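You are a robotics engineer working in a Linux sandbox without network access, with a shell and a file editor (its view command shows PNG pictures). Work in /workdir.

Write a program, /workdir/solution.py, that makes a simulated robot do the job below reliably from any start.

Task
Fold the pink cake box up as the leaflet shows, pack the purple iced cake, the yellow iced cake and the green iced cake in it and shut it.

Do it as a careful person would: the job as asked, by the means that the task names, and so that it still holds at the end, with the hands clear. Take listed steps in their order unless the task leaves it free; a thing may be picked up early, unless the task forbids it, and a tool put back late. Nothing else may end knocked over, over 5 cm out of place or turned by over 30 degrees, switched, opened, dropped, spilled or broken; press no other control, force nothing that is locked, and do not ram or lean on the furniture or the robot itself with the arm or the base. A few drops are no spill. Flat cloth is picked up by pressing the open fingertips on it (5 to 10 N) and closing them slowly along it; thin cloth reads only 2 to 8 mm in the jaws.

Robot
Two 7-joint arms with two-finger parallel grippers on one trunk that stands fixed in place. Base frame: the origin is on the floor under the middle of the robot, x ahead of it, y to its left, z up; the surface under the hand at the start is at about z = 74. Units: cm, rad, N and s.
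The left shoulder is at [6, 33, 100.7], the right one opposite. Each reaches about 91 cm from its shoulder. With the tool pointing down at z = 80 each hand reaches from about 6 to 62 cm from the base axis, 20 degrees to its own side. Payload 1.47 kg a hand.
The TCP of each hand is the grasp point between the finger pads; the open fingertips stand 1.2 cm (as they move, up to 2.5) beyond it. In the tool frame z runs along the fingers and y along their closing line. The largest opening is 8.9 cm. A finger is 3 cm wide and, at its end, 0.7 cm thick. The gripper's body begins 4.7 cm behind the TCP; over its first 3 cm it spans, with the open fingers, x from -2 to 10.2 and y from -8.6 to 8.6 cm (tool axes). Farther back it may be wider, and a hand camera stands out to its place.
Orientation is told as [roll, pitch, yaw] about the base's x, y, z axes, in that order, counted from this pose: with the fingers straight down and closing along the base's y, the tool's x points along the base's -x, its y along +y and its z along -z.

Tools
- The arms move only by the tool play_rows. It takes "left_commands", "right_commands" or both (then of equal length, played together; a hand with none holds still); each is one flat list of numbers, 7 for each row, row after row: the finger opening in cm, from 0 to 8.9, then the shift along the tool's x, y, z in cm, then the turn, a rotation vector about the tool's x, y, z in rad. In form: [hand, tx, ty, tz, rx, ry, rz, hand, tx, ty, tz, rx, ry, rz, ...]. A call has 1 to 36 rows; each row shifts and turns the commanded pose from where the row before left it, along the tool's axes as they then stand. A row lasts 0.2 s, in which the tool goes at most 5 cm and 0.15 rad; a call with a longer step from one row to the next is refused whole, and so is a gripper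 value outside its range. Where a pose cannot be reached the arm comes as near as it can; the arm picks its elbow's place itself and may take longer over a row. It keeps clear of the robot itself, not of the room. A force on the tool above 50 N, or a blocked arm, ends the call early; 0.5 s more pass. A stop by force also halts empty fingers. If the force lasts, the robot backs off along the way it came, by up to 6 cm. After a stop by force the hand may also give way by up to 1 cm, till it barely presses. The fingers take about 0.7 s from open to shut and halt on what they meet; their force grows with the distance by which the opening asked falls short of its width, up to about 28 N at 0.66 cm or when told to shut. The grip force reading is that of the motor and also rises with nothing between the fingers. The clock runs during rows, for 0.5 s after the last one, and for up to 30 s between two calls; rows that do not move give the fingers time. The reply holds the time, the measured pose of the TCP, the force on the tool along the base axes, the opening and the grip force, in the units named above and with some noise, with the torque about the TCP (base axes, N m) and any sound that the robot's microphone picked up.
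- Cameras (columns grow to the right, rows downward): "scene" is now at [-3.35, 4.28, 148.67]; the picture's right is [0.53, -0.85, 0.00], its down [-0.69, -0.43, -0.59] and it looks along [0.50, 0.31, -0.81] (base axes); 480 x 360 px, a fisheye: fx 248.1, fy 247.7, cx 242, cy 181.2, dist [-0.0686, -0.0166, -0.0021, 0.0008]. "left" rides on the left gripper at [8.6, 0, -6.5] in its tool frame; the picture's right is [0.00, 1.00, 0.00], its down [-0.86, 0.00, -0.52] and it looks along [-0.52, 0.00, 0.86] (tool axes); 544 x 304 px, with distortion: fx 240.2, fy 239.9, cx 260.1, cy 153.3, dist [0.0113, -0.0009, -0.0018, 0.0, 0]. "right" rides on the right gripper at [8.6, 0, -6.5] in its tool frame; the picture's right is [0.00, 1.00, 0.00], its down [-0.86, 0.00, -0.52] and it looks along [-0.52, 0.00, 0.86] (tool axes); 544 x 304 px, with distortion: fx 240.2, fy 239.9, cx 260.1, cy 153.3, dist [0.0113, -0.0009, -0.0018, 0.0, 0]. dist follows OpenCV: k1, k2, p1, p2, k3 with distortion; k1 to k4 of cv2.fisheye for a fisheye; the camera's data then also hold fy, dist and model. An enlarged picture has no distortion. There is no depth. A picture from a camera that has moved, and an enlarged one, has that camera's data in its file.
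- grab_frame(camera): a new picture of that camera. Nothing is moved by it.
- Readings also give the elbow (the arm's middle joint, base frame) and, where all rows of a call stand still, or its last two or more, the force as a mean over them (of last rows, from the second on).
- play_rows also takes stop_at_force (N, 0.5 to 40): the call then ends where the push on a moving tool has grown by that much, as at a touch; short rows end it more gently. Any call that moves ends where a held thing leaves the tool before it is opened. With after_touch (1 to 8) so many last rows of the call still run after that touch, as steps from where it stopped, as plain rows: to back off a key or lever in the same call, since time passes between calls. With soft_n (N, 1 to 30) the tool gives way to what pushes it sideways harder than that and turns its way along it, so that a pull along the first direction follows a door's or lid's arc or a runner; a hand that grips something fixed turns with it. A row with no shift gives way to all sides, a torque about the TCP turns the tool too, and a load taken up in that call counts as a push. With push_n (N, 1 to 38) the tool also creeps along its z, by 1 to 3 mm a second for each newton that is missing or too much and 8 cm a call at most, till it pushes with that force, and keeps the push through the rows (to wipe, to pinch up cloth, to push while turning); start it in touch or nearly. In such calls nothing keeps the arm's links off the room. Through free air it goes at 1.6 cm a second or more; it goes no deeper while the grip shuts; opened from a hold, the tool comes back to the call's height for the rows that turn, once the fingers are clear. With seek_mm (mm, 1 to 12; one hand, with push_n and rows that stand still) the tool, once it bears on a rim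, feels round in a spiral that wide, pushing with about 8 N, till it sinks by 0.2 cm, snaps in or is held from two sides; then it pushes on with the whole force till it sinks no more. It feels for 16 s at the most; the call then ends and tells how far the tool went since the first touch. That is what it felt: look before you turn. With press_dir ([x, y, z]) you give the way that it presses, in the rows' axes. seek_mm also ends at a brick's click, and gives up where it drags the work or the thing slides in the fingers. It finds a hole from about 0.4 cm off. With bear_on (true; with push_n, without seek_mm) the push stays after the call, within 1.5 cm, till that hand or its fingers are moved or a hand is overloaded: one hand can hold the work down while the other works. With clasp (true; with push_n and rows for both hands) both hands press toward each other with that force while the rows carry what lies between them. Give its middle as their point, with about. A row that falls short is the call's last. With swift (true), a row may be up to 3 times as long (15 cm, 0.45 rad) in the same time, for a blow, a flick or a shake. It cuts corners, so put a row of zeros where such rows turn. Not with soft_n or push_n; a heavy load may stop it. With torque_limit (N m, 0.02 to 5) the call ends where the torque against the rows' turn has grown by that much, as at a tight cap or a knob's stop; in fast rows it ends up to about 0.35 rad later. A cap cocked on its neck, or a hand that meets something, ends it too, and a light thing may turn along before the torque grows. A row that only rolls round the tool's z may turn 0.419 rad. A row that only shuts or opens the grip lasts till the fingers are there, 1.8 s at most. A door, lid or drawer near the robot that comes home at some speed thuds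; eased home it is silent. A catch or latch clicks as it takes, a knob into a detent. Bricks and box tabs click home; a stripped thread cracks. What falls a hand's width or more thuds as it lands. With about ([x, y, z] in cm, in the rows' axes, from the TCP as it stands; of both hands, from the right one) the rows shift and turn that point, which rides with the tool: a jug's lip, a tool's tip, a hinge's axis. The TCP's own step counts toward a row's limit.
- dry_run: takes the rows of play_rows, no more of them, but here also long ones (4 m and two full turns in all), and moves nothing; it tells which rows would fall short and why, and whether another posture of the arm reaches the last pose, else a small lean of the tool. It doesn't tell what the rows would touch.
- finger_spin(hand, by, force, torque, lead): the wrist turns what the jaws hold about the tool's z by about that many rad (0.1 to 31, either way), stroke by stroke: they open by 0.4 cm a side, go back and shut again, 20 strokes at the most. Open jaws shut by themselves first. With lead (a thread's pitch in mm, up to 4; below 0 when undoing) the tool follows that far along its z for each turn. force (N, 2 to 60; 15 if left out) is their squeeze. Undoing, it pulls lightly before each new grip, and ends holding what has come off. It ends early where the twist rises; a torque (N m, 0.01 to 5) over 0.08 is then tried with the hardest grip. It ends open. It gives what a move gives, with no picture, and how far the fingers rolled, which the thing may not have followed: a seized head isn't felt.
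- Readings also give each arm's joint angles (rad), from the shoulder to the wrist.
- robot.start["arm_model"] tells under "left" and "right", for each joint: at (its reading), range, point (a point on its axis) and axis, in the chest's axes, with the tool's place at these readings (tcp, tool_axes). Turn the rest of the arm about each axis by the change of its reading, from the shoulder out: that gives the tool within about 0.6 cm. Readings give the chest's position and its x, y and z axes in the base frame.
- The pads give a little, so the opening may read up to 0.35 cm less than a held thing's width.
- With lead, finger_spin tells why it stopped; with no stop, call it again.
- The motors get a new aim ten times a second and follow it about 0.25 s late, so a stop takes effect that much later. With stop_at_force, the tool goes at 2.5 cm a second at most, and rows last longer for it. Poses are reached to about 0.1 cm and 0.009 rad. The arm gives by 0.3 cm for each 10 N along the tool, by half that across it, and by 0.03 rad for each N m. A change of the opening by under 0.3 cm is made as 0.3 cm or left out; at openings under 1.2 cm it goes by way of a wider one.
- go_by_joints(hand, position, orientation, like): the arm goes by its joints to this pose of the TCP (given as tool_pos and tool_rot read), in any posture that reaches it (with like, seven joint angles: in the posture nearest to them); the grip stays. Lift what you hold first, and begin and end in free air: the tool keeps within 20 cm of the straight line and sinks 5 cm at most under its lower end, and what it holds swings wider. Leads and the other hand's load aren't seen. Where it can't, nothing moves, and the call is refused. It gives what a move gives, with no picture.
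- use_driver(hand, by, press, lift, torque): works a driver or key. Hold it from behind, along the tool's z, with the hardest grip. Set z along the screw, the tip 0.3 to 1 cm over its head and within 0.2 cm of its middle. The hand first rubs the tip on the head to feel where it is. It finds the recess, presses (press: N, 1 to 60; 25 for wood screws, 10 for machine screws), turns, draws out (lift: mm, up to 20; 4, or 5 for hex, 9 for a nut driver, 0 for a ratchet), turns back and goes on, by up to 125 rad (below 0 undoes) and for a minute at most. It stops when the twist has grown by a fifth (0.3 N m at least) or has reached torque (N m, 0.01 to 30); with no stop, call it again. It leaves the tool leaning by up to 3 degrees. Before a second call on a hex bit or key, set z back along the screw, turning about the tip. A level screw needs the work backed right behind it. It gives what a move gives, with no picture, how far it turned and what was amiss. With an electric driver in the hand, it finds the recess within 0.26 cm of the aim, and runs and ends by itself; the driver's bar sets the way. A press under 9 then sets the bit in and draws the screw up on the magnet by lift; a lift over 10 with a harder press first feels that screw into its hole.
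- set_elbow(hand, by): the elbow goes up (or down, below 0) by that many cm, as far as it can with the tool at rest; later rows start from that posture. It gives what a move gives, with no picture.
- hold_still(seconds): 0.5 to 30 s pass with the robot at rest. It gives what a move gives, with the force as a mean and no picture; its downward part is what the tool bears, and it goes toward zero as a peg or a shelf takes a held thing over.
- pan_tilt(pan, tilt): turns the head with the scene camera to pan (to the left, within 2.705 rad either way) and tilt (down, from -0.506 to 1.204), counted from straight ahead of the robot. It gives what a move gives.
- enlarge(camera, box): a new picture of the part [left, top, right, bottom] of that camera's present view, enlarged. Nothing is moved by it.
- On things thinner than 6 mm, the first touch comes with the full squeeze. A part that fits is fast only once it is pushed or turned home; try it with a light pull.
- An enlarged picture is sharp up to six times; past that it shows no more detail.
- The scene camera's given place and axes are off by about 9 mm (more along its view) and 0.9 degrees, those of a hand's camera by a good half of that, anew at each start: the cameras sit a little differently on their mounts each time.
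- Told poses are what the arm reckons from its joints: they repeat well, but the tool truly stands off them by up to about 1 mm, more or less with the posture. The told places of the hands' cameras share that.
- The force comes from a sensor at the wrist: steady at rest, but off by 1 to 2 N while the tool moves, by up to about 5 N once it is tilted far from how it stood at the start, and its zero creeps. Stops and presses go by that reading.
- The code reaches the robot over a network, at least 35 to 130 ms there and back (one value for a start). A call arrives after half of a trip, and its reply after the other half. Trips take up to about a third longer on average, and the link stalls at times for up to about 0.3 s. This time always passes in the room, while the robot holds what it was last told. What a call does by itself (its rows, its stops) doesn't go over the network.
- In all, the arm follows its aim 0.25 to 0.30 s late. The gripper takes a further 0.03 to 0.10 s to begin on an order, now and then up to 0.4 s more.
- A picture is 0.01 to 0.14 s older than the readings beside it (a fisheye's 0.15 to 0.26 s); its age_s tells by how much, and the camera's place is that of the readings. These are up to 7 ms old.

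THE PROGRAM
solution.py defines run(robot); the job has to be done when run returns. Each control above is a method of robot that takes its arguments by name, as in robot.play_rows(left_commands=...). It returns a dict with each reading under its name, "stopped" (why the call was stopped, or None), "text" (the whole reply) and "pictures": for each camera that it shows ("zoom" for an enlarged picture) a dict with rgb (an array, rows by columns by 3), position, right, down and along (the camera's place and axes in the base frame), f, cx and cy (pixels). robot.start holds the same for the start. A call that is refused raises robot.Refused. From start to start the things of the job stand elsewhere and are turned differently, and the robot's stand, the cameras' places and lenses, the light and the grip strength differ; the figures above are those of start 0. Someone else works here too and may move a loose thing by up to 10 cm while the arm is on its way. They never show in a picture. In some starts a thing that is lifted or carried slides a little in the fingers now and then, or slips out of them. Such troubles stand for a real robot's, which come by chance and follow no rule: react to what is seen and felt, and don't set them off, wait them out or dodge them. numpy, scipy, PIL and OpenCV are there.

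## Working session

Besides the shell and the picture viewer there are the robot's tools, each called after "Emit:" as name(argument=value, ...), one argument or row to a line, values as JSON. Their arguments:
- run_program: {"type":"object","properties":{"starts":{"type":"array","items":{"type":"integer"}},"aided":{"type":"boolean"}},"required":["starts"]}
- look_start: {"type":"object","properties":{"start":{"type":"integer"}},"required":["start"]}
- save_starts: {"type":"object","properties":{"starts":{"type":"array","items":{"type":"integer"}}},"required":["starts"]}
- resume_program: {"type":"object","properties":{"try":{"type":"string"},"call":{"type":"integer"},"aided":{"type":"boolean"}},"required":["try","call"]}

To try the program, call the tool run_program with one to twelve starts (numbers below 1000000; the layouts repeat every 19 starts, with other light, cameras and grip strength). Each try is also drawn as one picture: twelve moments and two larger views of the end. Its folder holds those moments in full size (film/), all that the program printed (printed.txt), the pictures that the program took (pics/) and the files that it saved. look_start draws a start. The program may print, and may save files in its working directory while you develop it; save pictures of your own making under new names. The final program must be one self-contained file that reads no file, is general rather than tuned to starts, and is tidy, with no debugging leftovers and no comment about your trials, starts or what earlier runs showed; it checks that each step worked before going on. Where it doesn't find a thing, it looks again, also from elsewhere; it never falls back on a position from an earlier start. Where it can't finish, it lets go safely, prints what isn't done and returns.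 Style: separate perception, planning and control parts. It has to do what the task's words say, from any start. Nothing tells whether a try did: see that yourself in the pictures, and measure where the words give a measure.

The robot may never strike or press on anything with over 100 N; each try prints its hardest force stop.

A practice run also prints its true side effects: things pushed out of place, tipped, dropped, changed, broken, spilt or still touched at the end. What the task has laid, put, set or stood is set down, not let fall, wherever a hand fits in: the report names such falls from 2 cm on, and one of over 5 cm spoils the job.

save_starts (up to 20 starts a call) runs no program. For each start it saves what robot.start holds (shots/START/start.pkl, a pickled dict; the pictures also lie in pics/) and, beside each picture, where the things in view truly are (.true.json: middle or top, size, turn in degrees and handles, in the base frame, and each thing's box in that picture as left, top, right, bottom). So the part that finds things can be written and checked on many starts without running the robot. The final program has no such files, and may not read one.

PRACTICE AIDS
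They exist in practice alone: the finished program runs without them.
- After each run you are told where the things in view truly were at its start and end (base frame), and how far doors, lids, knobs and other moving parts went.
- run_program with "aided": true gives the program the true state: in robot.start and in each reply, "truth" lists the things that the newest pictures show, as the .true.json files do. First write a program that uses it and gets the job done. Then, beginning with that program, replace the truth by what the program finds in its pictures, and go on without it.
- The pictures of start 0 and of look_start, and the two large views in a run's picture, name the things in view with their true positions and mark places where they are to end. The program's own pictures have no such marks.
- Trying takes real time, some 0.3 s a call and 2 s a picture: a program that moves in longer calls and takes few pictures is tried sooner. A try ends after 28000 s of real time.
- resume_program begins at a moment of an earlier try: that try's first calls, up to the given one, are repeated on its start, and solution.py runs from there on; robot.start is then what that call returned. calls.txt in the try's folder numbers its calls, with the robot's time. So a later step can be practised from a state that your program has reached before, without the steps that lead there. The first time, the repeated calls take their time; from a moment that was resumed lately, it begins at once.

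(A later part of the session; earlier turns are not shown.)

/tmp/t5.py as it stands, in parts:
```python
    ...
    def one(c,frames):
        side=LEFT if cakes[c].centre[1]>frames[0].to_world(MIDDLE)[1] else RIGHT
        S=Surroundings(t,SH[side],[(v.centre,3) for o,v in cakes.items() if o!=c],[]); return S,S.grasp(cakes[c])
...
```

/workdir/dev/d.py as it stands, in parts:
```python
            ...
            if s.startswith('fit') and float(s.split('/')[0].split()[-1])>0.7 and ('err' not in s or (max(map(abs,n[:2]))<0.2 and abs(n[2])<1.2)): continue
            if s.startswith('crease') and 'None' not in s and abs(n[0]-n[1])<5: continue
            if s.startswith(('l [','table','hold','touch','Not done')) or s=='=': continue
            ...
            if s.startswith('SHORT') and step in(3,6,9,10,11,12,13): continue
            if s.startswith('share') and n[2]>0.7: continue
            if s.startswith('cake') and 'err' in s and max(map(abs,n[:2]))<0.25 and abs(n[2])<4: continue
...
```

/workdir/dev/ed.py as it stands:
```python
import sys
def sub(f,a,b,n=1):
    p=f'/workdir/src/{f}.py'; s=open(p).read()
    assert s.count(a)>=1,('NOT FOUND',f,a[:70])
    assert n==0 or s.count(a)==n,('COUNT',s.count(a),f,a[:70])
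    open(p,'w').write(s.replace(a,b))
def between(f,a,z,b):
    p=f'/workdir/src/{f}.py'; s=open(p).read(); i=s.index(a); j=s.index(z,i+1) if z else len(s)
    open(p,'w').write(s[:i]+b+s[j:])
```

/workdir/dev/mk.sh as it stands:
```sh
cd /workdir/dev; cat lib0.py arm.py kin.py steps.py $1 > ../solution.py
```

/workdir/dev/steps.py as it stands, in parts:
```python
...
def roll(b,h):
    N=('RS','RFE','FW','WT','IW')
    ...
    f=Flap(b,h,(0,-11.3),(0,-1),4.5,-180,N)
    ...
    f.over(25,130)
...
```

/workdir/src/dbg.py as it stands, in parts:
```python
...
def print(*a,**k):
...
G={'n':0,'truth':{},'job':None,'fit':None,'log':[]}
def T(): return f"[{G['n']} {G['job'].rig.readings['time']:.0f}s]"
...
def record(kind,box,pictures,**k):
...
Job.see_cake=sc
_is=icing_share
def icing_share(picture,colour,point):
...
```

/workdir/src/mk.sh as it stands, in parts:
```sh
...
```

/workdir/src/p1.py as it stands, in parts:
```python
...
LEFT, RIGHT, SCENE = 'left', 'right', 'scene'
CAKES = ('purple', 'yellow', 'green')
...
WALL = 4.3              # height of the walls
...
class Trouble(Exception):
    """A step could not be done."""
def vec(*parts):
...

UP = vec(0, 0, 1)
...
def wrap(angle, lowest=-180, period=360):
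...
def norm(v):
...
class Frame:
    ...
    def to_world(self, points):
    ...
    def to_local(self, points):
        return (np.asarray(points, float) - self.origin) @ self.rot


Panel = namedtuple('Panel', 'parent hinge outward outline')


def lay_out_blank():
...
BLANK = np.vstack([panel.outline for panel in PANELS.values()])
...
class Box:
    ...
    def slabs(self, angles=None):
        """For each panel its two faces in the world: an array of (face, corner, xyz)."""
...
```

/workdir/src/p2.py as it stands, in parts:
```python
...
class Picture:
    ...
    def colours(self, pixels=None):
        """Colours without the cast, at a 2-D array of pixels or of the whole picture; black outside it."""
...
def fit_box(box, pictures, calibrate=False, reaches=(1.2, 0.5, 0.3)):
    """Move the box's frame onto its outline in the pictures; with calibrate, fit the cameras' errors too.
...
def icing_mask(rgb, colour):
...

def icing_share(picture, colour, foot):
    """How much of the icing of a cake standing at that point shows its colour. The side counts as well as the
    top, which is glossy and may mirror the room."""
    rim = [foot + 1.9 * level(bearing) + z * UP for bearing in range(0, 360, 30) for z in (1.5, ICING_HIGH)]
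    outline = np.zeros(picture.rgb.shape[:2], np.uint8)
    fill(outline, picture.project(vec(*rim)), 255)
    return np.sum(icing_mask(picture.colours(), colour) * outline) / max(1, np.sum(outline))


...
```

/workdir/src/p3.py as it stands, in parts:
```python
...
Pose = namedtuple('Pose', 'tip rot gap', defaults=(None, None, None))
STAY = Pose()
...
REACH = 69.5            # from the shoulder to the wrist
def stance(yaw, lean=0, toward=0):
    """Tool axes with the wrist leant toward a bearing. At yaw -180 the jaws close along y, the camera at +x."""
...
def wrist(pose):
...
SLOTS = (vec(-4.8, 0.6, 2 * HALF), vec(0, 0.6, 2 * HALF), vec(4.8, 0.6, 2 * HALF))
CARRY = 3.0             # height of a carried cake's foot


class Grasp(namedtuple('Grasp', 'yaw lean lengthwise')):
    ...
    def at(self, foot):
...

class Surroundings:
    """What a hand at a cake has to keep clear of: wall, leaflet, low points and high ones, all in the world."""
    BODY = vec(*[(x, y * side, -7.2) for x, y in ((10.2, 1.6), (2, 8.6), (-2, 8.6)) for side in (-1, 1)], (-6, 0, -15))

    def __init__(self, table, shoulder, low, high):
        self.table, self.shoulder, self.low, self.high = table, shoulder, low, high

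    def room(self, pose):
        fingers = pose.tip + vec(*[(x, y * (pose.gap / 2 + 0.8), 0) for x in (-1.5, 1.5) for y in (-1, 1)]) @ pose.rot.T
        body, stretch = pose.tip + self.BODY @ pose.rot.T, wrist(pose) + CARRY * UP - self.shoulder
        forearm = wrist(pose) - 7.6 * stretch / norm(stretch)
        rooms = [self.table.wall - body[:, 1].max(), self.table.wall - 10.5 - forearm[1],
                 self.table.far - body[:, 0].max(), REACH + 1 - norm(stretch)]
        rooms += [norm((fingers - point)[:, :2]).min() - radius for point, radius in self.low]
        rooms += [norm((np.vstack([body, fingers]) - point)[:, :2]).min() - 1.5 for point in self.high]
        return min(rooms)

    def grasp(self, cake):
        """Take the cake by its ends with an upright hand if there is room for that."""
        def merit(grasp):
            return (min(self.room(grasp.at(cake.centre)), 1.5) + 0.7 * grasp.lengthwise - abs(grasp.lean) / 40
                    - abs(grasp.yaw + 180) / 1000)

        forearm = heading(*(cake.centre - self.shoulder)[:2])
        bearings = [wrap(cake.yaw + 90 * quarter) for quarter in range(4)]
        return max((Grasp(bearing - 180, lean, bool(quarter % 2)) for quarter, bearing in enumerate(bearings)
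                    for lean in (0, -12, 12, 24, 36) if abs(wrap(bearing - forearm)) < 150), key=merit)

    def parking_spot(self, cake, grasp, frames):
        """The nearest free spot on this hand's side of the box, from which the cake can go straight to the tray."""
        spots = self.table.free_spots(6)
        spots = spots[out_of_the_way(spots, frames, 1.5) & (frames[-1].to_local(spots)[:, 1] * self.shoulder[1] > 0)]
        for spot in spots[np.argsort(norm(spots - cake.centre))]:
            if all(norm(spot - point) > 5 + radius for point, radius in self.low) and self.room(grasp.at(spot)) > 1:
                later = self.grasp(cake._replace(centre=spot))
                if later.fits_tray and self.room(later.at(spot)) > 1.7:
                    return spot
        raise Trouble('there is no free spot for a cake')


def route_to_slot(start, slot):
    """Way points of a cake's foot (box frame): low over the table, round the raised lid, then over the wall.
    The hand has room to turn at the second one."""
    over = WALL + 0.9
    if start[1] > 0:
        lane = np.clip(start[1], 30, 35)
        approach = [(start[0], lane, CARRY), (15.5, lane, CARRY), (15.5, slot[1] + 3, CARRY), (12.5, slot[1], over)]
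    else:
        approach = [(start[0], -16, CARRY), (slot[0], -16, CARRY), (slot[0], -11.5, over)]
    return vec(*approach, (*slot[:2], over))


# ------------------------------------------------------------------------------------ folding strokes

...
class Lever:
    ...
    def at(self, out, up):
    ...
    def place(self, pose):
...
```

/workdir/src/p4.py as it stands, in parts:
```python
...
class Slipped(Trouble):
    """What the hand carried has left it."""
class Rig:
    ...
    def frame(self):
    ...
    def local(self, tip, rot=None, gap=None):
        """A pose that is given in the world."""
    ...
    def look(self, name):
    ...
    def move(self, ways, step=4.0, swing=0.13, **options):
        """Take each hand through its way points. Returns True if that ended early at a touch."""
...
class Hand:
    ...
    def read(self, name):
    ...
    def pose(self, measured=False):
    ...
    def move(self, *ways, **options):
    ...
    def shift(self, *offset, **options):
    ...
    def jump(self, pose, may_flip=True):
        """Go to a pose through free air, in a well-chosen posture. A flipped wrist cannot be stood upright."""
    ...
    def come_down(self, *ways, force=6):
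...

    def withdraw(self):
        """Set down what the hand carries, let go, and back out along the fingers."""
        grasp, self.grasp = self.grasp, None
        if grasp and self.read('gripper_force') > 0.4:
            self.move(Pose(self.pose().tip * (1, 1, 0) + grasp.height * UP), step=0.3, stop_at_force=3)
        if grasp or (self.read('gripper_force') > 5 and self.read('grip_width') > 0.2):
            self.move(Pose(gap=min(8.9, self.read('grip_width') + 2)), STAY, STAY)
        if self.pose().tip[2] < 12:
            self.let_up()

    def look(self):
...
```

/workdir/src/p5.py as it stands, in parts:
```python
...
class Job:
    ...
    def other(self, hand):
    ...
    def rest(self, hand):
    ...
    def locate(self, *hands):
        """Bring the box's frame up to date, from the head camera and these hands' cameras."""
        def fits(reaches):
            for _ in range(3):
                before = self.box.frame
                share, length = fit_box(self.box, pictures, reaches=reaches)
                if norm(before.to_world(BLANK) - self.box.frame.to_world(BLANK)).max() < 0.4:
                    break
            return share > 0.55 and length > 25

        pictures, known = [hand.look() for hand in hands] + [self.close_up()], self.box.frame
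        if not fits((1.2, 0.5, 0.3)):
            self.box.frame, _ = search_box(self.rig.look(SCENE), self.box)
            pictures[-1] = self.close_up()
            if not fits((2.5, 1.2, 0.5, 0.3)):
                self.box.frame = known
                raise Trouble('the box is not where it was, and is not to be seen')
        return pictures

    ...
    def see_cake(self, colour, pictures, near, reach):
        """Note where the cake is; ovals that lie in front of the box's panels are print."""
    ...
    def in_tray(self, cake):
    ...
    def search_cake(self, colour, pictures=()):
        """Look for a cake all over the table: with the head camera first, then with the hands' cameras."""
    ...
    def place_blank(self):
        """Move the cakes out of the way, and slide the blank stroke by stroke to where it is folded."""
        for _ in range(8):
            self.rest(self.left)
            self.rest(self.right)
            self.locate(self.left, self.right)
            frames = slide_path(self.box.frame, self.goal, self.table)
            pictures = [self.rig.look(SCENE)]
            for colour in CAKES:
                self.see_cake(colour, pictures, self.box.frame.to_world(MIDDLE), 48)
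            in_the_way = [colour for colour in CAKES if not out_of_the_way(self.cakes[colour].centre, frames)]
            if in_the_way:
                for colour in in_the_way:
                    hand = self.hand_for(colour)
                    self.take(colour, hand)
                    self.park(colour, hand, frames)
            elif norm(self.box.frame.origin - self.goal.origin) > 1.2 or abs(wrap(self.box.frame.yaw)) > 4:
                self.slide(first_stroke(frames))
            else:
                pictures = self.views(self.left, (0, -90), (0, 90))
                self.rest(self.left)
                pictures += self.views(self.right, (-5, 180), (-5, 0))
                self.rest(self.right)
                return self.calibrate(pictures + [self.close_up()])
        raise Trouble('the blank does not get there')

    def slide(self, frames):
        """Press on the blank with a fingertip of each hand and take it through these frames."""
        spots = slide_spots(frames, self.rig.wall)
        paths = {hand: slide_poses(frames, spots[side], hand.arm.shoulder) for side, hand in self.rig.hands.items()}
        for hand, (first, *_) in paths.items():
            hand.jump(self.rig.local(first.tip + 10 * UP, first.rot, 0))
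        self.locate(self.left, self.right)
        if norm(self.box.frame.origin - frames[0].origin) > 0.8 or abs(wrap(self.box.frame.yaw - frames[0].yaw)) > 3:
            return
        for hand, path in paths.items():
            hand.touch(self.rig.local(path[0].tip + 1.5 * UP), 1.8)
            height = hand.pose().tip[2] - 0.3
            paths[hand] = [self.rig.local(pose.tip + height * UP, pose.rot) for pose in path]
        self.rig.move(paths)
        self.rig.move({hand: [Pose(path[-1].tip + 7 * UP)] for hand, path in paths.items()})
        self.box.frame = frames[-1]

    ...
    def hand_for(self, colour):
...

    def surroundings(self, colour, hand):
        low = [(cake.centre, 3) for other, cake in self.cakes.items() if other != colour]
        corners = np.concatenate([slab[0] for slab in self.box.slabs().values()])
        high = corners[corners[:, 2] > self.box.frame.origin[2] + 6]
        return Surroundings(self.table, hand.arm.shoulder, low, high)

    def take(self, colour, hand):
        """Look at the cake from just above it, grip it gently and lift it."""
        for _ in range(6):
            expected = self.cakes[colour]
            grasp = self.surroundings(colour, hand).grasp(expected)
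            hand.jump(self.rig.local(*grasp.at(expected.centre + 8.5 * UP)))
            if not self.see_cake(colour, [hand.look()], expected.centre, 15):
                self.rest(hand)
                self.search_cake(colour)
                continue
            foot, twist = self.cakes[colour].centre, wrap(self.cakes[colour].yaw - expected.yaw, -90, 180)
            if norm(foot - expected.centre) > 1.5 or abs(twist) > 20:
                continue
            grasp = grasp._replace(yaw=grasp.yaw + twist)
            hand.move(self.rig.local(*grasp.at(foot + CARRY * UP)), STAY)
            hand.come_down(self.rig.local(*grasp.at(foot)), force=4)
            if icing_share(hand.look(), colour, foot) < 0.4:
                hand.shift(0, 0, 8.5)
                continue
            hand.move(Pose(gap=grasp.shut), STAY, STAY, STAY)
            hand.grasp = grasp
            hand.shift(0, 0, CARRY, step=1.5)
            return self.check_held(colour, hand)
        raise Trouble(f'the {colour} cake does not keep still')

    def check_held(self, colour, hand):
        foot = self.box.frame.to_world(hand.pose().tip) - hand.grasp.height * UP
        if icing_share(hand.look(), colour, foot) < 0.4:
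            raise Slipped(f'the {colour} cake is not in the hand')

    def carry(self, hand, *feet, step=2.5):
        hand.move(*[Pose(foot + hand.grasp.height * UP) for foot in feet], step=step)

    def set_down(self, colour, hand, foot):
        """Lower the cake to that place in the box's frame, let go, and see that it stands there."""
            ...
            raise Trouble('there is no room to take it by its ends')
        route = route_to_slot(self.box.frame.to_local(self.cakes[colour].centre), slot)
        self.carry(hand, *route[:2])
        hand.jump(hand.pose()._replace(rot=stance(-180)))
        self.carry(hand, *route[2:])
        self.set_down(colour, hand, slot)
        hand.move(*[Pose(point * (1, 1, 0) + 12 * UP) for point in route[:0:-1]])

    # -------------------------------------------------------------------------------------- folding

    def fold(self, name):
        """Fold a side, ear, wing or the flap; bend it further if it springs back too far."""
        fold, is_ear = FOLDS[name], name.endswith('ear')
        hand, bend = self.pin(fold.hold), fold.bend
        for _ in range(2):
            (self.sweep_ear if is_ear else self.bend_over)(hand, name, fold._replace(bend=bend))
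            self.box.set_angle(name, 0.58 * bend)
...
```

```bash
cd /workdir && cat > /tmp/e2.py <<'E'
exec(open('/workdir/dev/ed.py').read())
sub('p3',"CARRY = 3.0             # height of a carried cake's foot\n","CARRY, OVER_WALL = 3.0, WALL + 0.9      # heights of a carried cake's foot\n")
between('p3','class Surroundings:','    def grasp(self, cake):','''class Surroundings:
    """What a hand at a cake has to keep clear of, in the world: wall, leaflet, the other cakes and raised panels."""
    BODY = vec(*[(x, y * side, -7.2) for x, y in ((10.2, 1.6), (2, 8.6), (-2, 8.6)) for side in (-1, 1)], (-6, 0, -15))

    def __init__(self, table, shoulder, box, cakes):
        self.table, self.shoulder, self.cakes = table, shoulder, vec(*[cake.centre for cake in cakes])
        edges = np.vstack([np.vstack(np.linspace(face, np.roll(face, 1, 0), 12)) for face, _ in box.slabs().values()])
        heights = edges[:, 2] - box.frame.origin[2]
        self.low, self.high = edges[heights > 1], edges[heights > 6]

    def room(self, pose):
        def distance(parts, points):
            return norm((parts[:, None] - points)[..., :2]).min(initial=np.inf)

        corners = vec(*[(x, y * (pose.gap / 2 + 0.8), 0) for x in (-1.5, 1.5) for y in (-1, 1)])
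        fingers, body = pose.tip + corners @ pose.rot.T, pose.tip + self.BODY @ pose.rot.T
        stretch = wrist(pose) + CARRY * UP - self.shoulder
        forearm = wrist(pose) - 7.6 * stretch / norm(stretch)
        return min(self.table.wall - body[:, 1].max(), self.table.wall - 10.5 - forearm[1],
                   self.table.far - body[:, 0].max(), REACH + 1 - norm(stretch), distance(fingers, self.cakes) - 3,
                   distance(fingers, self.low), distance(body, self.high) - 1.5)

''')
sub('p3',"if all(norm(spot - point) > 5 + radius for point, radius in self.low) and self.room(grasp.at(spot)) > 1:","if norm(spot - self.cakes).min() > 8 and self.room(grasp.at(spot)) > 1:")
between('p3','def route_to_slot','# ------------------------------------------------------------------------------------ folding','''def route_to_slot(start, slot, side):
    """Way points of a cake's foot (box frame): low over the table, round the raised lid, then over the wall.
    The hand has room to turn at the second one."""
    if side == LEFT:
        lane = np.clip(start[1], 30, 35)
        approach = [(start[0], lane, start[2]), (15.5, lane, CARRY), (15.5, slot[1] + 3, CARRY),
                    (12.5, slot[1], OVER_WALL)]
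    else:
        approach = [(start[0], -16, start[2]), (slot[0], -16, CARRY), (slot[0], -11.5, OVER_WALL)]
    return vec(*approach, (*slot[:2], OVER_WALL))


''')
between('p5','    def surroundings(self','    # -------------------------------------------------------------------------------------- folding','''    def surroundings(self, colour, hand):
        others = [cake for other, cake in self.cakes.items() if other != colour]
        return Surroundings(self.table, hand.arm.shoulder, self.box, others)

    def take(self, colour, hand):
        """Look at the cake from just above it, grip it gently and lift it."""
        for _ in range(6):
            expected = self.cakes[colour]
            grasp = self.surroundings(colour, hand).grasp(expected)
            hand.jump(self.rig.local(*grasp.at(expected.centre + 8.5 * UP)))
            if not self.see_cake(colour, [hand.look()], expected.centre, 15):
                self.rest(hand)
                self.search_cake(colour)
                continue
            foot, twist = self.cakes[colour].centre, wrap(self.cakes[colour].yaw - expected.yaw, -90, 180)
            if norm(foot - expected.centre) > 1.5 or abs(twist) > 20:
                continue
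            grasp = grasp._replace(yaw=grasp.yaw + twist)
            if not self.reach_round(colour, hand, grasp):
                hand.shift(0, 0, 8.5)
                continue
            hand.move(Pose(gap=grasp.shut), STAY, STAY, STAY)
            hand.grasp = grasp
            hand.shift(0, 0, OVER_WALL if self.in_tray(self.cakes[colour]) else CARRY, step=1.5)
            return self.check_held(colour, hand)
        raise Trouble(f'the {colour} cake does not keep still')

    def reach_round(self, colour, hand, grasp):
        """Lower the open fingers round the cake for as long as it is seen in its place."""
        foot = self.cakes[colour].centre
        hand.move(self.rig.local(*grasp.at(foot + 2.5 * UP)), step=2)
        if not shows_cake(hand.look(), colour, foot):
            return False
        hand.come_down(self.rig.local(*grasp.at(foot)), force=2.5)
        return shows_cake(hand.look(), colour, foot)

    def check_held(self, colour, hand):
        squeeze, picture = hand.read('gripper_force'), hand.look()
        squeeze = max(squeeze, hand.read('gripper_force'))
        if squeeze < 0.4 or not shows_cake(picture, colour, self.box.frame.to_world(hand.foot())):
            raise Slipped(f'the {colour} cake is not in the hand')

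    def set_down(self, colour, hand, foot):
        """Lower the cake to that place in the box's frame, let go, and see that it stands there."""
        self.check_held(colour, hand)
        hand.carry(foot - 0.1 * UP, step=1.2)
        grasp, hand.grasp = hand.grasp, None
        hand.move(Pose(gap=grasp.shut + 1.6), STAY, STAY, Pose(foot + 9 * UP))
        self.cakes[colour] = self.cakes[colour]._replace(centre=self.box.frame.to_world(foot * (1, 1, 0)))
        if not shows_cake(hand.look(), colour, self.box.frame.to_world(foot)):
            raise Slipped(f'the {colour} cake is not where it was put')

    def park(self, colour, hand, frames):
        """Set the held cake down out of the way."""
        spot = self.surroundings(colour, hand).parking_spot(self.cakes[colour], hand.grasp, frames)
        foot = self.box.frame.to_local(spot)
        hand.carry(foot + hand.foot()[2] * UP)
        self.set_down(colour, hand, foot)

    def pack(self, colour):
        for hand in (self.left, self.right):
            self.rest(hand)
        self.locate(self.right)
        self.search_cake(colour)
        hand, slot, cake = self.hand_for(colour), SLOTS[CAKES.index(colour)], self.cakes[colour]
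        askew = abs(wrap(cake.yaw - self.box.frame.yaw - 90, -90, 180))
        if np.all(np.abs(self.box.frame.to_local(cake.centre) - slot) < (0.4, 1.5, 1)) and askew < 12:
            return
        self.take(colour, hand)
        if not hand.grasp.fits_tray:
            self.park(colour, hand, [self.box.frame])
            self.take(colour, hand)
        if not hand.grasp.fits_tray:
            raise Trouble('there is no room to take it by its ends')
        route = route_to_slot(hand.foot(), slot, hand.side)
        hand.carry(*route[:2])
        hand.jump(hand.pose()._replace(rot=stance(-180)))
        hand.carry(*route[2:])
        self.set_down(colour, hand, slot)
        hand.move(*[Pose(point * (1, 1, 0) + 12 * UP) for point in route[:0:-1]])

''')
sub('p4','''    def withdraw(self):''','''    def foot(self):
        """Where the foot of the carried cake is."""
        return self.pose().tip - self.grasp.height * UP

    def carry(self, *feet, step=2.5):
        self.move(*[Pose(foot + self.grasp.height * UP) for foot in feet], step=step)

    def withdraw(self):''')
between('p2','def icing_share','    rim = [foot','''def shows_cake(picture, colour, foot):
    """Whether that icing is seen where a cake standing at the point has it. The side counts as well as the top,
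    which is glossy and may mirror the room."""
''')
sub('p2',"return np.sum(icing_mask(picture.colours(), colour) * outline) / max(1, np.sum(outline))","return np.sum(icing_mask(picture.colours(), colour) * outline) > 0.25 * np.sum(outline)")
between('p5','        def fits(reaches):','        pictures, known =','''        def fits(reaches):
            for _ in range(3):
                before = self.box.frame
                share, length = fit_box(self.box, pictures, reaches=reaches)
                if self.box.frame.distance(before) < 0.4:
                    break
            return share > (0.4 if self.box.frame.distance(known) < 0.6 else 0.6) and length > 25

''')
sub('p1','''        return (np.asarray(points, float) - self.origin) @ self.rot
''','''        return (np.asarray(points, float) - self.origin) @ self.rot

    def distance(self, other):
        """How far a corner of the blank goes from one frame to the other, at the most."""
        return norm(self.to_world(BLANK) - other.to_world(BLANK)).max()
''')
sub('p5',"if norm(self.box.frame.origin - frames[0].origin) > 0.8 or abs(wrap(self.box.frame.yaw - frames[0].yaw)) > 3:","if self.box.frame.distance(frames[0]) > 1.5:")
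sub('p5',"        for _ in range(8):\n            self.rest(self.left)","        for _ in range(12):\n            self.rest(self.left)")
between('dbg','_is=icing_share','_mt=Job','''_is=shows_cake
def shows_cake(picture,colour,point):
    record('share',G['job'].box,[picture],colour=colour,point=point)
    r=_is(picture,colour,point); t=G['truth'].get(colour+' iced cake'); print('    share',T(),colour,int(r),*((t['centre']-point,t['yaw'],t['tilt']) if t else ()),[G['job'].rig.readings[h+'_gripper_force'] for h in (LEFT,RIGHT)]); return r
''')
E
python3 /tmp/e2.py; cat /tmp/t5.py | head -50
```

```text
exec(open('/workdir/dev/logs.py').read())
import json
EY={0:(35,60),1:(35,60),3:(25,55),13:(25,55),5:(30,55),7:(35,55),9:(25,50),17:(25,50),18:(25,50),11:(30,60),12:(20,55),14:(25,60),15:(35,50),16:(25,65)}
SH={LEFT:vec(6,33,100.7),RIGHT:vec(6,-33,100.7)}
rng=np.random.default_rng(0)
for k in range(19):
    E,YL=EY.get(k,(30,50)); T={}
    for c in('scene','left','right'):
        for t in json.load(open(f'/workdir/shots/{k}/pics/000_{c}.true.json'))['things']: T.setdefault(t['name'],t)
    b=T['pink cake box']; f=Frame(*b['centre'][:2],74,b['yaw']); t=Table.__new__(Table); t.front,t.far,t.right,t.left=E-.4,E+48,YL-76.4,YL-.7; t.wall=t.left+1
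    g=t.grid=plan_view(f.to_world(MIDDLE),60,70,.25); x,y=g[...,0],g[...,1]
    bl=(x<t.front)|(y>t.left)|((x>t.far)&(y>YL-50)&(y<YL-12))|(x>E+58)|((x>E+17)&(x<E+42)&(y<t.right)&(y>YL-95)); t.room=cv2.distanceTransform((~bl).astype('u1'),cv2.DIST_L2,5)*.25
    cakes={c:Cake(vec(*T[c+' iced cake']['centre'][:2],74),T[c+' iced cake']['yaw'],0) for c in CAKES}
    goal=work_frame(t,74); fr=slide_path(f,goal,t); out=f'{k} goal {goal.origin[:2].round()} n={len(fr)}'; t0=time.time()
    def one(c,frames):
        side=LEFT if cakes[c].centre[1]>frames[0].to_world(MIDDLE)[1] else RIGHT
        S=Surroundings(t,SH[side],[(v.centre,3) for o,v in cakes.items() if o!=c],[]); return S,S.grasp(cakes[c])
    for c in CAKES:
        S,gr=one(c,fr)
        out+=f' | {c[0]} {gr.yaw+180:.0f}/{gr.lean}{"L" if gr.lengthwise else "S"} {S.room(gr.at(cakes[c].centre)):.1f}'
        if not out_of_the_way(cakes[c].centre,fr) or not gr.fits_tray:
            try: s=S.parking_spot(cakes[c],gr,fr); cakes[c]=cakes[c]._replace(centre=s); out+=f' -> {goal.to_local(s)[:2].round()}'
            except Trouble: out+=' NO SPOT'
    out+=' '+''.join('+' if one(c,[goal])[1].fits_tray else '-' for c in CAKES)
    st=first_stroke(fr); sp=slide_spots(st,t.wall); out+=' '+str([round(np.degrees(np.arccos(-slide_poses(st,sp[s],SH[s])[0].rot[2,2]))) for s in sp])
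    print(out,round(time.time()-t0,1))
```

```bash
cd /workdir && sed -i 's/S=Surroundings(t,SH\[side\],\[(v.centre,3) for o,v in cakes.items() if o!=c\],\[\])/S=Surroundings(t,SH[side],Box(frames[0]),[v for o,v in cakes.items() if o!=c])/' /tmp/t5.py && cp /tmp/t5.py dev/plan19.py && python3 dev/plan19.py | cut -c1-170; sed -i "s/if s.startswith('share') and n\[2\]>0.7: continue/if s.startswith('share') and n[2]>0.7 and abs(n[5]-1.4)<0.45: continue/" dev/d.py; sed -i "s/^            if s.startswith('crease')/            if s.startswith('fit') and (step<2 or ('err' in s and max(map(abs,n[:2]))<0.3 and abs(n[2])<1.9 and float(s.split('\/')[0].split()[-1])>0.55)): continue\n            if s.startswith('crease')/" dev/d.py; src/mk.sh dbg 'TRIES=4; VERBOSE=False'
```

```text
0 goal [50. 12.] n=30 | p 49/0L 5.2 | y 54/0L 1.9 | g 58/12L 5.0 -> [ 14. -22.] +++ [0, 0] 0.1
1 goal [50. 12.] n=35 | p 36/0L 3.2 | y 51/0L 4.1 -> [13. 34.] | g -39/0L 19.4 -> [ -9. -22.] +++ [0, 0] 0.1
2 goal [47.  2.] n=30 | p 27/0L 1.4 | y -98/0L 1.9 | g -49/0L 25.5 -> [ -9. -22.] +++ [0, 0] 0.1
3 goal [45.  7.] n=33 | p -66/0L 4.0 | y -88/0L 7.7 -> [ 9. 35.] | g 37/0L 19.1 -> [ -9. -22.] +++ [0, 0] 0.1
4 goal [47.  2.] n=34 | p 62/0L 2.8 -> [-6. 35.] | y 48/0L 2.8 -> [ 4. 35.] | g -77/0L 24.5 -> [ -9. -22.] +++ [0, 0] 0.1
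5 goal [47.  7.] n=37 | p -64/-12L 1.2 -> [20. 36.] | y -29/0L 5.6 | g 19/0L 9.2 -> [ 12. -22.] +++ [0, 0] 0.1
6 goal [47.  2.] n=56 | p -56/0L 1.8 | y 22/12L 1.2 -> [18. 34.] | g -79/0L 25.4 -> [ -9. -22.] +++ [0, 0] 0.1
7 goal [50.  7.] n=27 | p 44/0L 4.8 -> [11. 35.] | y -122/-12L 2.3 -> [ 1. 36.] | g 54/0L 10.2 -> [  9. -22.] +++ [0, 0] 0.2
8 goal [47.  2.] n=37 | p 14/0L 2.6 | y -84/0L 4.9 | g 37/0L 22.8 -> [ -9. -22.] +++ [0, 0] 0.1
9 goal [45.  2.] n=41 | p -58/-12S 2.1 -> [-1. 36.] | y 1/0L 6.1 -> [-14.  34.] | g 3/0L 27.4 -> [ -9. -22.] +++ [0, 0] 0.2
10 goal [47.  2.] n=30 | p -56/0L 3.3 | y -64/-12L 3.7 -> [11. 36.] | g 70/0L 15.3 -> [  9. -22.] +++ [0, 0] 0.1
11 goal [47. 12.] n=36 | p 73/0L 2.0 | y 29/0L 4.6 | g 80/0L 16.9 -> [ -9. -22.] +++ [0, 0] 0.0
12 goal [40.  7.] n=45 | p -53/0L 2.0 | y 76/0L 7.5 -> [10. 35.] | g 65/0L 26.4 -> [ -9. -22.] +++ [0, 0] 0.1
13 goal [45.  7.] n=27 | p -91/-12L 4.9 -> [-12.  38.] | y 13/0L 2.3 | g -78/0L 24.9 -> [ -9. -22.] +++ [0, 0] 0.0
14 goal [45. 12.] n=31 | p -73/-12S 4.9 -> [-5. 38.] | y -49/0L 5.9 | g 40/0L 21.2 -> [ -9. -22.] +++ [0, 0] 0.1
15 goal [50.  2.] n=43 | p -50/-12L 3.6 -> [ 3. 36.] | y -64/-12S 2.7 -> [-9. 37.] | g 12/0L 2.0 -> [ 19. -22.] +++ [0, 0] 0.1
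16 goal [44. 17.] n=40 | p -36/0L 2.5 | y 37/0L 8.3 -> [ 9. 34.] | g -77/0L 15.4 -> [ -9. -22.] +++ [0, 0] 0.1
17 goal [45.  2.] n=27 | p -32/0L 1.9 | y 8/0S 3.4 -> [-11.  35.] | g 72/0L 9.8 -> [  9. -22.] +++ [0, 0] 0.0
18 goal [45.  2.] n=28 | p 39/0L 4.2 -> [ 3. 35.] | y -82/-12S 2.7 -> [-6. 37.] | g -84/0L 13.5 -> [  9. -22.] +++ [0, 0] 0.1
1757 ../solution.py
```

Emit:
run_program(
  starts=[5,15,7,8,10,11,13,14,17,18],
  aided=true,
)

```text
start 5: the program ran to its end; ended at 1077 s after 655 calls; force stops 0; side effects: none; picture: runs/058_start5/film.png
truly, at the start (base frame, cm): pink cake box middle [47.6, 19.0, 74.1], turned -103.0 degrees; purple iced cake middle [67.6, 45.8, 75.2], turned -154.0 degrees; pink cake box inside top [47.8, 19.0, 74.3], turned -103.0 degrees; yellow iced cake middle [51.1, 40.4, 75.2], turned 61.0 degrees; green iced cake middle [58.6, -1.6, 75.2], turned 109.0 degrees; pink cake box right back ear middle [53.8, 6.6, 74.1], turned to 0.0 degrees (shut 90.0, open 0.0); pink cake box right side middle [45.3, 8.5, 74.1], turned to 0.0 degrees (shut 90.0, open 0.0); pink cake box left front ear middle [41.1, 31.5, 74.1], turned to -0.0 degrees (shut 90.0, open 0.0); pink cake box right lid wing middle [62.4, 5.7, 74.1], turned to 0.0 degrees (shut 90.0, open 0.0); pink cake box left side middle [50.0, 29.6, 74.1], turned to 0.0 degrees (shut 90.0, open 0.0); pink cake box back wall middle [56.2, 17.1, 74.1], turned to -0.0 degrees (shut 90.0, open 0.0); pink cake box right front ear middle [36.4, 10.5, 74.1], turned to -0.0 degrees (shut 90.0, open 0.0); pink cake box lid middle [64.3, 15.3, 74.1], turned to -0.0 degrees (shut 90.0, open 0.0); pink cake box wall top middle [36.6, 21.5, 74.1], turned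 to -0.0 degrees (shut 90.0, open 0.0); pink cake box front wall middle [39.0, 21.0, 74.1], turned to -0.0 degrees (shut 90.0, open 0.0); pink cake box inner wall middle [34.2, 22.0, 74.1], turned to 0.0 degrees (shut 90.0, open 0.0)
truly, at the end (base frame, cm): pink cake box middle [48.0, 8.0, 74.1], turned -3.0 degrees; purple iced cake middle [43.1, 8.8, 75.5], turned -93.0 degrees; pink cake box inside top [48.0, 8.2, 74.3], turned -3.0 degrees; yellow iced cake middle [48.0, 8.7, 75.5], turned 87.0 degrees; napkin middle [58.0, -29.4, 75.9], its own corners [[56.6, -32.1, 74.0], [47.5, -27.7, 74.1], [56.8, -20.9, 74.6], [70.9, -36.5, 74.1]], 24% lying open; pink cake box wall top middle [47.7, 1.7, 78.5], turned to 81.9 degrees (shut 90.0, open 0.0); pink cake box front wall middle [47.7, 1.3, 76.3], turned to 89.4 degrees (shut 90.0, open 0.0); pink cake box inner wall middle [47.7, 2.0, 76.4], turned to 97.0 degrees (shut 90.0, open 0.0); pink cake box left front ear middle [41.8, 2.0, 76.3], turned to 89.5 degrees (shut 90.0, open 0.0); pink cake box lid flap middle [47.8, 2.5, 76.5], turned to 85.6 degrees (shut 90.0, open 0.0); pink cake box right front ear middle [53.7, 1.4, 76.3], turned to 89.5 degrees (shut 90.0, open 0.0); pink cake box back wall middle [48.3, 14.8, 76.3], turned to 87.1 degrees (shut 90.0, open 0.0); pink cake box left back ear middle [42.1, 14.6, 76.3], turned to 89.3 degrees (shut 90.0, open 0.0); pink cake box right back ear middle [54.5, 14.1, 76.3], turned to 89.3 degrees (shut 90.0, open 0.0); pink cake box lid middle [48.0, 8.7, 78.3], turned to 93.9 degrees (shut 90.0, open 0.0); pink cake box left side middle [39.4, 8.4, 76.3], turned to 89.8 degrees (shut 90.0, open 0.0)
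truly, parts that move: pink cake box right back ear turns from 90 (shut) to 0 (open) degrees: 0 at the start, -59.8 to 143.5 on the way, 89.3 at the end; pink cake box right side turns from 90 (shut) to 0 (open) degrees: 0 at the start, -0.1 to 155 on the way, 89.8 at the end; pink cake box left front ear turns from 90 (shut) to 0 (open) degrees: -0 at the start, -48.5 to 147.8 on the way, 89.5 at the end; pink cake box right lid wing turns from 90 (shut) to 0 (open) degrees: 0 at the start, 0 to 158.8 on the way, 94.3 at the end; pink cake box left side turns from 90 (shut) to 0 (open) degrees: 0 at the start, 0 to 151.6 on the way, 89.8 at the end; pink cake box back wall turns from 90 (shut) to 0 (open) degrees: -0 at the start, -0.3 to 90.6 on the way, 87.1 at the end; pink cake box right front ear turns from 90 (shut) to 0 (open) degrees: -0 at the start, -59.8 to 148.2 on the way, 89.5 at the end; pink cake box lid turns from 90 (shut) to 0 (open) degrees: -0 at the start, -0.2 to 93.9 on the way, 93.9 at the end
The box is folded, packed and shut.
END [655 1076s] real 1359

start 15: the program ran to its end; ended at 1168 s after 674 calls; force stops 1, the hardest at 50 N; side effects: none; picture: runs/058_start15/film.png
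truly, at the start (base frame, cm): pink cake box middle [55.6, 18.4, 74.1], turned -79.0 degrees; purple iced cake middle [52.5, 40.1, 75.2], turned -140.0 degrees; pink cake box inside top [55.8, 18.5, 74.3], turned -79.0 degrees; yellow iced cake middle [43.6, 43.1, 75.2], turned 116.0 degrees; green iced cake middle [69.0, -6.3, 75.2], turned -78.0 degrees; pink cake box left front ear middle [44.6, 27.2, 74.1], turned to -0.0 degrees (shut 90.0, open 0.0); pink cake box right front ear middle [48.9, 6.1, 74.1], turned to -0.0 degrees (shut 90.0, open 0.0); pink cake box inner wall middle [42.1, 15.7, 74.1], turned to 0.0 degrees (shut 90.0, open 0.0); pink cake box wall top middle [44.5, 16.2, 74.1], turned to -0.0 degrees (shut 90.0, open 0.0); pink cake box right side middle [57.7, 7.8, 74.1], turned to 0.0 degrees (shut 90.0, open 0.0); pink cake box left side middle [53.5, 29.0, 74.1], turned to 0.0 degrees (shut 90.0, open 0.0); pink cake box front wall middle [46.9, 16.7, 74.1], turned to -0.0 degrees (shut 90.0, open 0.0); pink cake box right back ear middle [66.3, 9.6, 74.1], turned to 0.0 degrees (shut 90.0, open 0.0); pink cake box left back ear middle [62.1, 30.7, 74.1], turned to 0.0 degrees (shut 90.0, open 0.0); pink cake box back wall middle [64.3, 20.2, 74.1], turned to -0.0 degrees (shut 90.0, open 0.0); pink cake box right lid wing middle [74.6, 12.2, 74.1], turned to 0.0 degrees (shut 90.0, open 0.0)
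truly, at the end (base frame, cm): pink cake box middle [50.4, 2.8, 74.1], turned -3.0 degrees; purple iced cake middle [45.7, 3.7, 75.5], turned -92.0 degrees; pink cake box inside top [50.4, 3.0, 74.3], turned -3.0 degrees; yellow iced cake middle [50.4, 3.5, 75.5], turned 90.0 degrees; pink cake box wall top middle [50.1, -3.5, 78.5], turned to 81.3 degrees (shut 90.0, open 0.0); napkin middle [63.0, -34.4, 75.9], its own corners [[61.6, -37.1, 74.0], [52.5, -32.7, 74.1], [61.8, -25.9, 74.6], [75.9, -41.5, 74.1]], 24% lying open; pink cake box front wall middle [50.0, -3.8, 76.3], turned to 89.4 degrees (shut 90.0, open 0.0); pink cake box left front ear middle [44.1, -3.2, 76.3], turned to 89.5 degrees (shut 90.0, open 0.0); pink cake box inner wall middle [50.1, -3.1, 76.4], turned to 97.6 degrees (shut 90.0, open 0.0); pink cake box lid flap middle [50.1, -2.7, 76.5], turned to 85.7 degrees (shut 90.0, open 0.0); pink cake box right front ear middle [56.0, -3.8, 76.3], turned to 89.6 degrees (shut 90.0, open 0.0); pink cake box left back ear middle [44.4, 9.5, 76.3], turned to 89.3 degrees (shut 90.0, open 0.0); pink cake box back wall middle [50.7, 9.6, 76.3], turned to 87.1 degrees (shut 90.0, open 0.0); pink cake box right back ear middle [56.9, 8.9, 76.3], turned to 89.4 degrees (shut 90.0, open 0.0); pink cake box lid middle [50.4, 3.6, 78.3], turned to 93.8 degrees (shut 90.0, open 0.0); pink cake box left side middle [41.7, 3.3, 76.3], turned to 89.5 degrees (shut 90.0, open 0.0)
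truly, parts that move: pink cake box left front ear turns from 90 (shut) to 0 (open) degrees: -0 at the start, -28.5 to 147.8 on the way, 89.5 at the end; pink cake box right front ear turns from 90 (shut) to 0 (open) degrees: -0 at the start, -49.7 to 148.1 on the way, 89.6 at the end; pink cake box inner wall turns from 90 (shut) to 0 (open) degrees: 0 at the start, 0 to 108.6 on the way, 97.6 at the end; pink cake box wall top turns from 90 (shut) to 0 (open) degrees: -0 at the start, -0.1 to 98.4 on the way, 81.3 at the end; pink cake box right side turns from 90 (shut) to 0 (open) degrees: 0 at the start, -0.2 to 152.2 on the way, 90.2 at the end; pink cake box left side turns from 90 (shut) to 0 (open) degrees: 0 at the start, 0 to 146.7 on the way, 89.5 at the end; pink cake box front wall turns from 90 (shut) to 0 (open) degrees: -0 at the start, -0 to 91.2 on the way, 89.4 at the end; pink cake box right back ear turns from 90 (shut) to 0 (open) degrees: 0 at the start, -49.6 to 144.1 on the way, 89.4 at the end
Could not slide the blank into place: stopped in row 11 (right hand): the force on the tool passed its limit at 50 N (the readings are from after the stop); the commanded pose is now the measured one
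The box is folded, packed and shut.
END [674 1168s] real 1441

start 7: the program ran to its end; ended at 1091 s after 681 calls; force stops 0; side effects: none; picture: runs/058_start7/film.png
truly, at the start (base frame, cm): pink cake box middle [53.2, 15.5, 74.1], turned -72.0 degrees; purple iced cake middle [59.4, 37.0, 75.2], turned 134.0 degrees; pink cake box inside top [53.4, 15.5, 74.3], turned -72.0 degrees; yellow iced cake middle [51.4, 46.8, 75.2], turned -32.0 degrees; green iced cake middle [58.5, -3.6, 75.2], turned 144.0 degrees; pink cake box right front ear middle [48.0, 2.4, 74.1], turned to -0.0 degrees (shut 90.0, open 0.0); pink cake box wall top middle [42.5, 12.0, 74.1], turned to -0.0 degrees (shut 90.0, open 0.0); pink cake box front wall middle [44.8, 12.7, 74.1], turned to -0.0 degrees (shut 90.0, open 0.0); pink cake box inner wall middle [40.1, 11.2, 74.1], turned to 0.0 degrees (shut 90.0, open 0.0); pink cake box right side middle [56.6, 5.2, 74.1], turned to 0.0 degrees (shut 90.0, open 0.0); pink cake box right back ear middle [64.9, 7.9, 74.1], turned to 0.0 degrees (shut 90.0, open 0.0); pink cake box left front ear middle [41.3, 22.9, 74.1], turned to -0.0 degrees (shut 90.0, open 0.0); pink cake box back wall middle [61.6, 18.2, 74.1], turned to -0.0 degrees (shut 90.0, open 0.0); pink cake box left side middle [49.9, 25.8, 74.1], turned to 0.0 degrees (shut 90.0, open 0.0); pink cake box left back ear middle [58.2, 28.4, 74.1], turned to 0.0 degrees (shut 90.0, open 0.0); pink cake box right lid wing middle [72.8, 11.5, 74.1], turned to 0.0 degrees (shut 90.0, open 0.0)
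truly, at the end (base frame, cm): pink cake box middle [50.4, 8.0, 74.1], turned -2.0 degrees; purple iced cake middle [45.7, 8.8, 75.5], turned 88.0 degrees; pink cake box inside top [50.4, 8.1, 74.3], turned -2.0 degrees; yellow iced cake middle [50.4, 8.6, 75.5], turned -91.0 degrees; pink cake box wall top middle [50.1, 1.6, 78.5], turned to 81.1 degrees (shut 90.0, open 0.0); napkin middle [63.1, -29.4, 75.9], its own corners [[61.6, -32.1, 74.0], [52.6, -27.7, 74.1], [61.8, -20.9, 74.6], [75.9, -36.4, 74.1]], 24% lying open; pink cake box front wall middle [50.1, 1.3, 76.3], turned to 89.4 degrees (shut 90.0, open 0.0); pink cake box left front ear middle [44.2, 1.9, 76.3], turned to 89.5 degrees (shut 90.0, open 0.0); pink cake box inner wall middle [50.1, 2.0, 76.4], turned to 97.8 degrees (shut 90.0, open 0.0); pink cake box lid flap middle [50.1, 2.4, 76.5], turned to 85.6 degrees (shut 90.0, open 0.0); pink cake box right front ear middle [56.1, 1.4, 76.3], turned to 89.5 degrees (shut 90.0, open 0.0); pink cake box left back ear middle [44.4, 14.6, 76.3], turned to 89.3 degrees (shut 90.0, open 0.0); pink cake box back wall middle [50.7, 14.7, 76.3], turned to 87.1 degrees (shut 90.0, open 0.0); pink cake box right back ear middle [56.9, 14.0, 76.3], turned to 89.3 degrees (shut 90.0, open 0.0); pink cake box lid middle [50.4, 8.7, 78.3], turned to 93.9 degrees (shut 90.0, open 0.0); pink cake box left side middle [41.7, 8.3, 76.3], turned to 89.4 degrees (shut 90.0, open 0.0)
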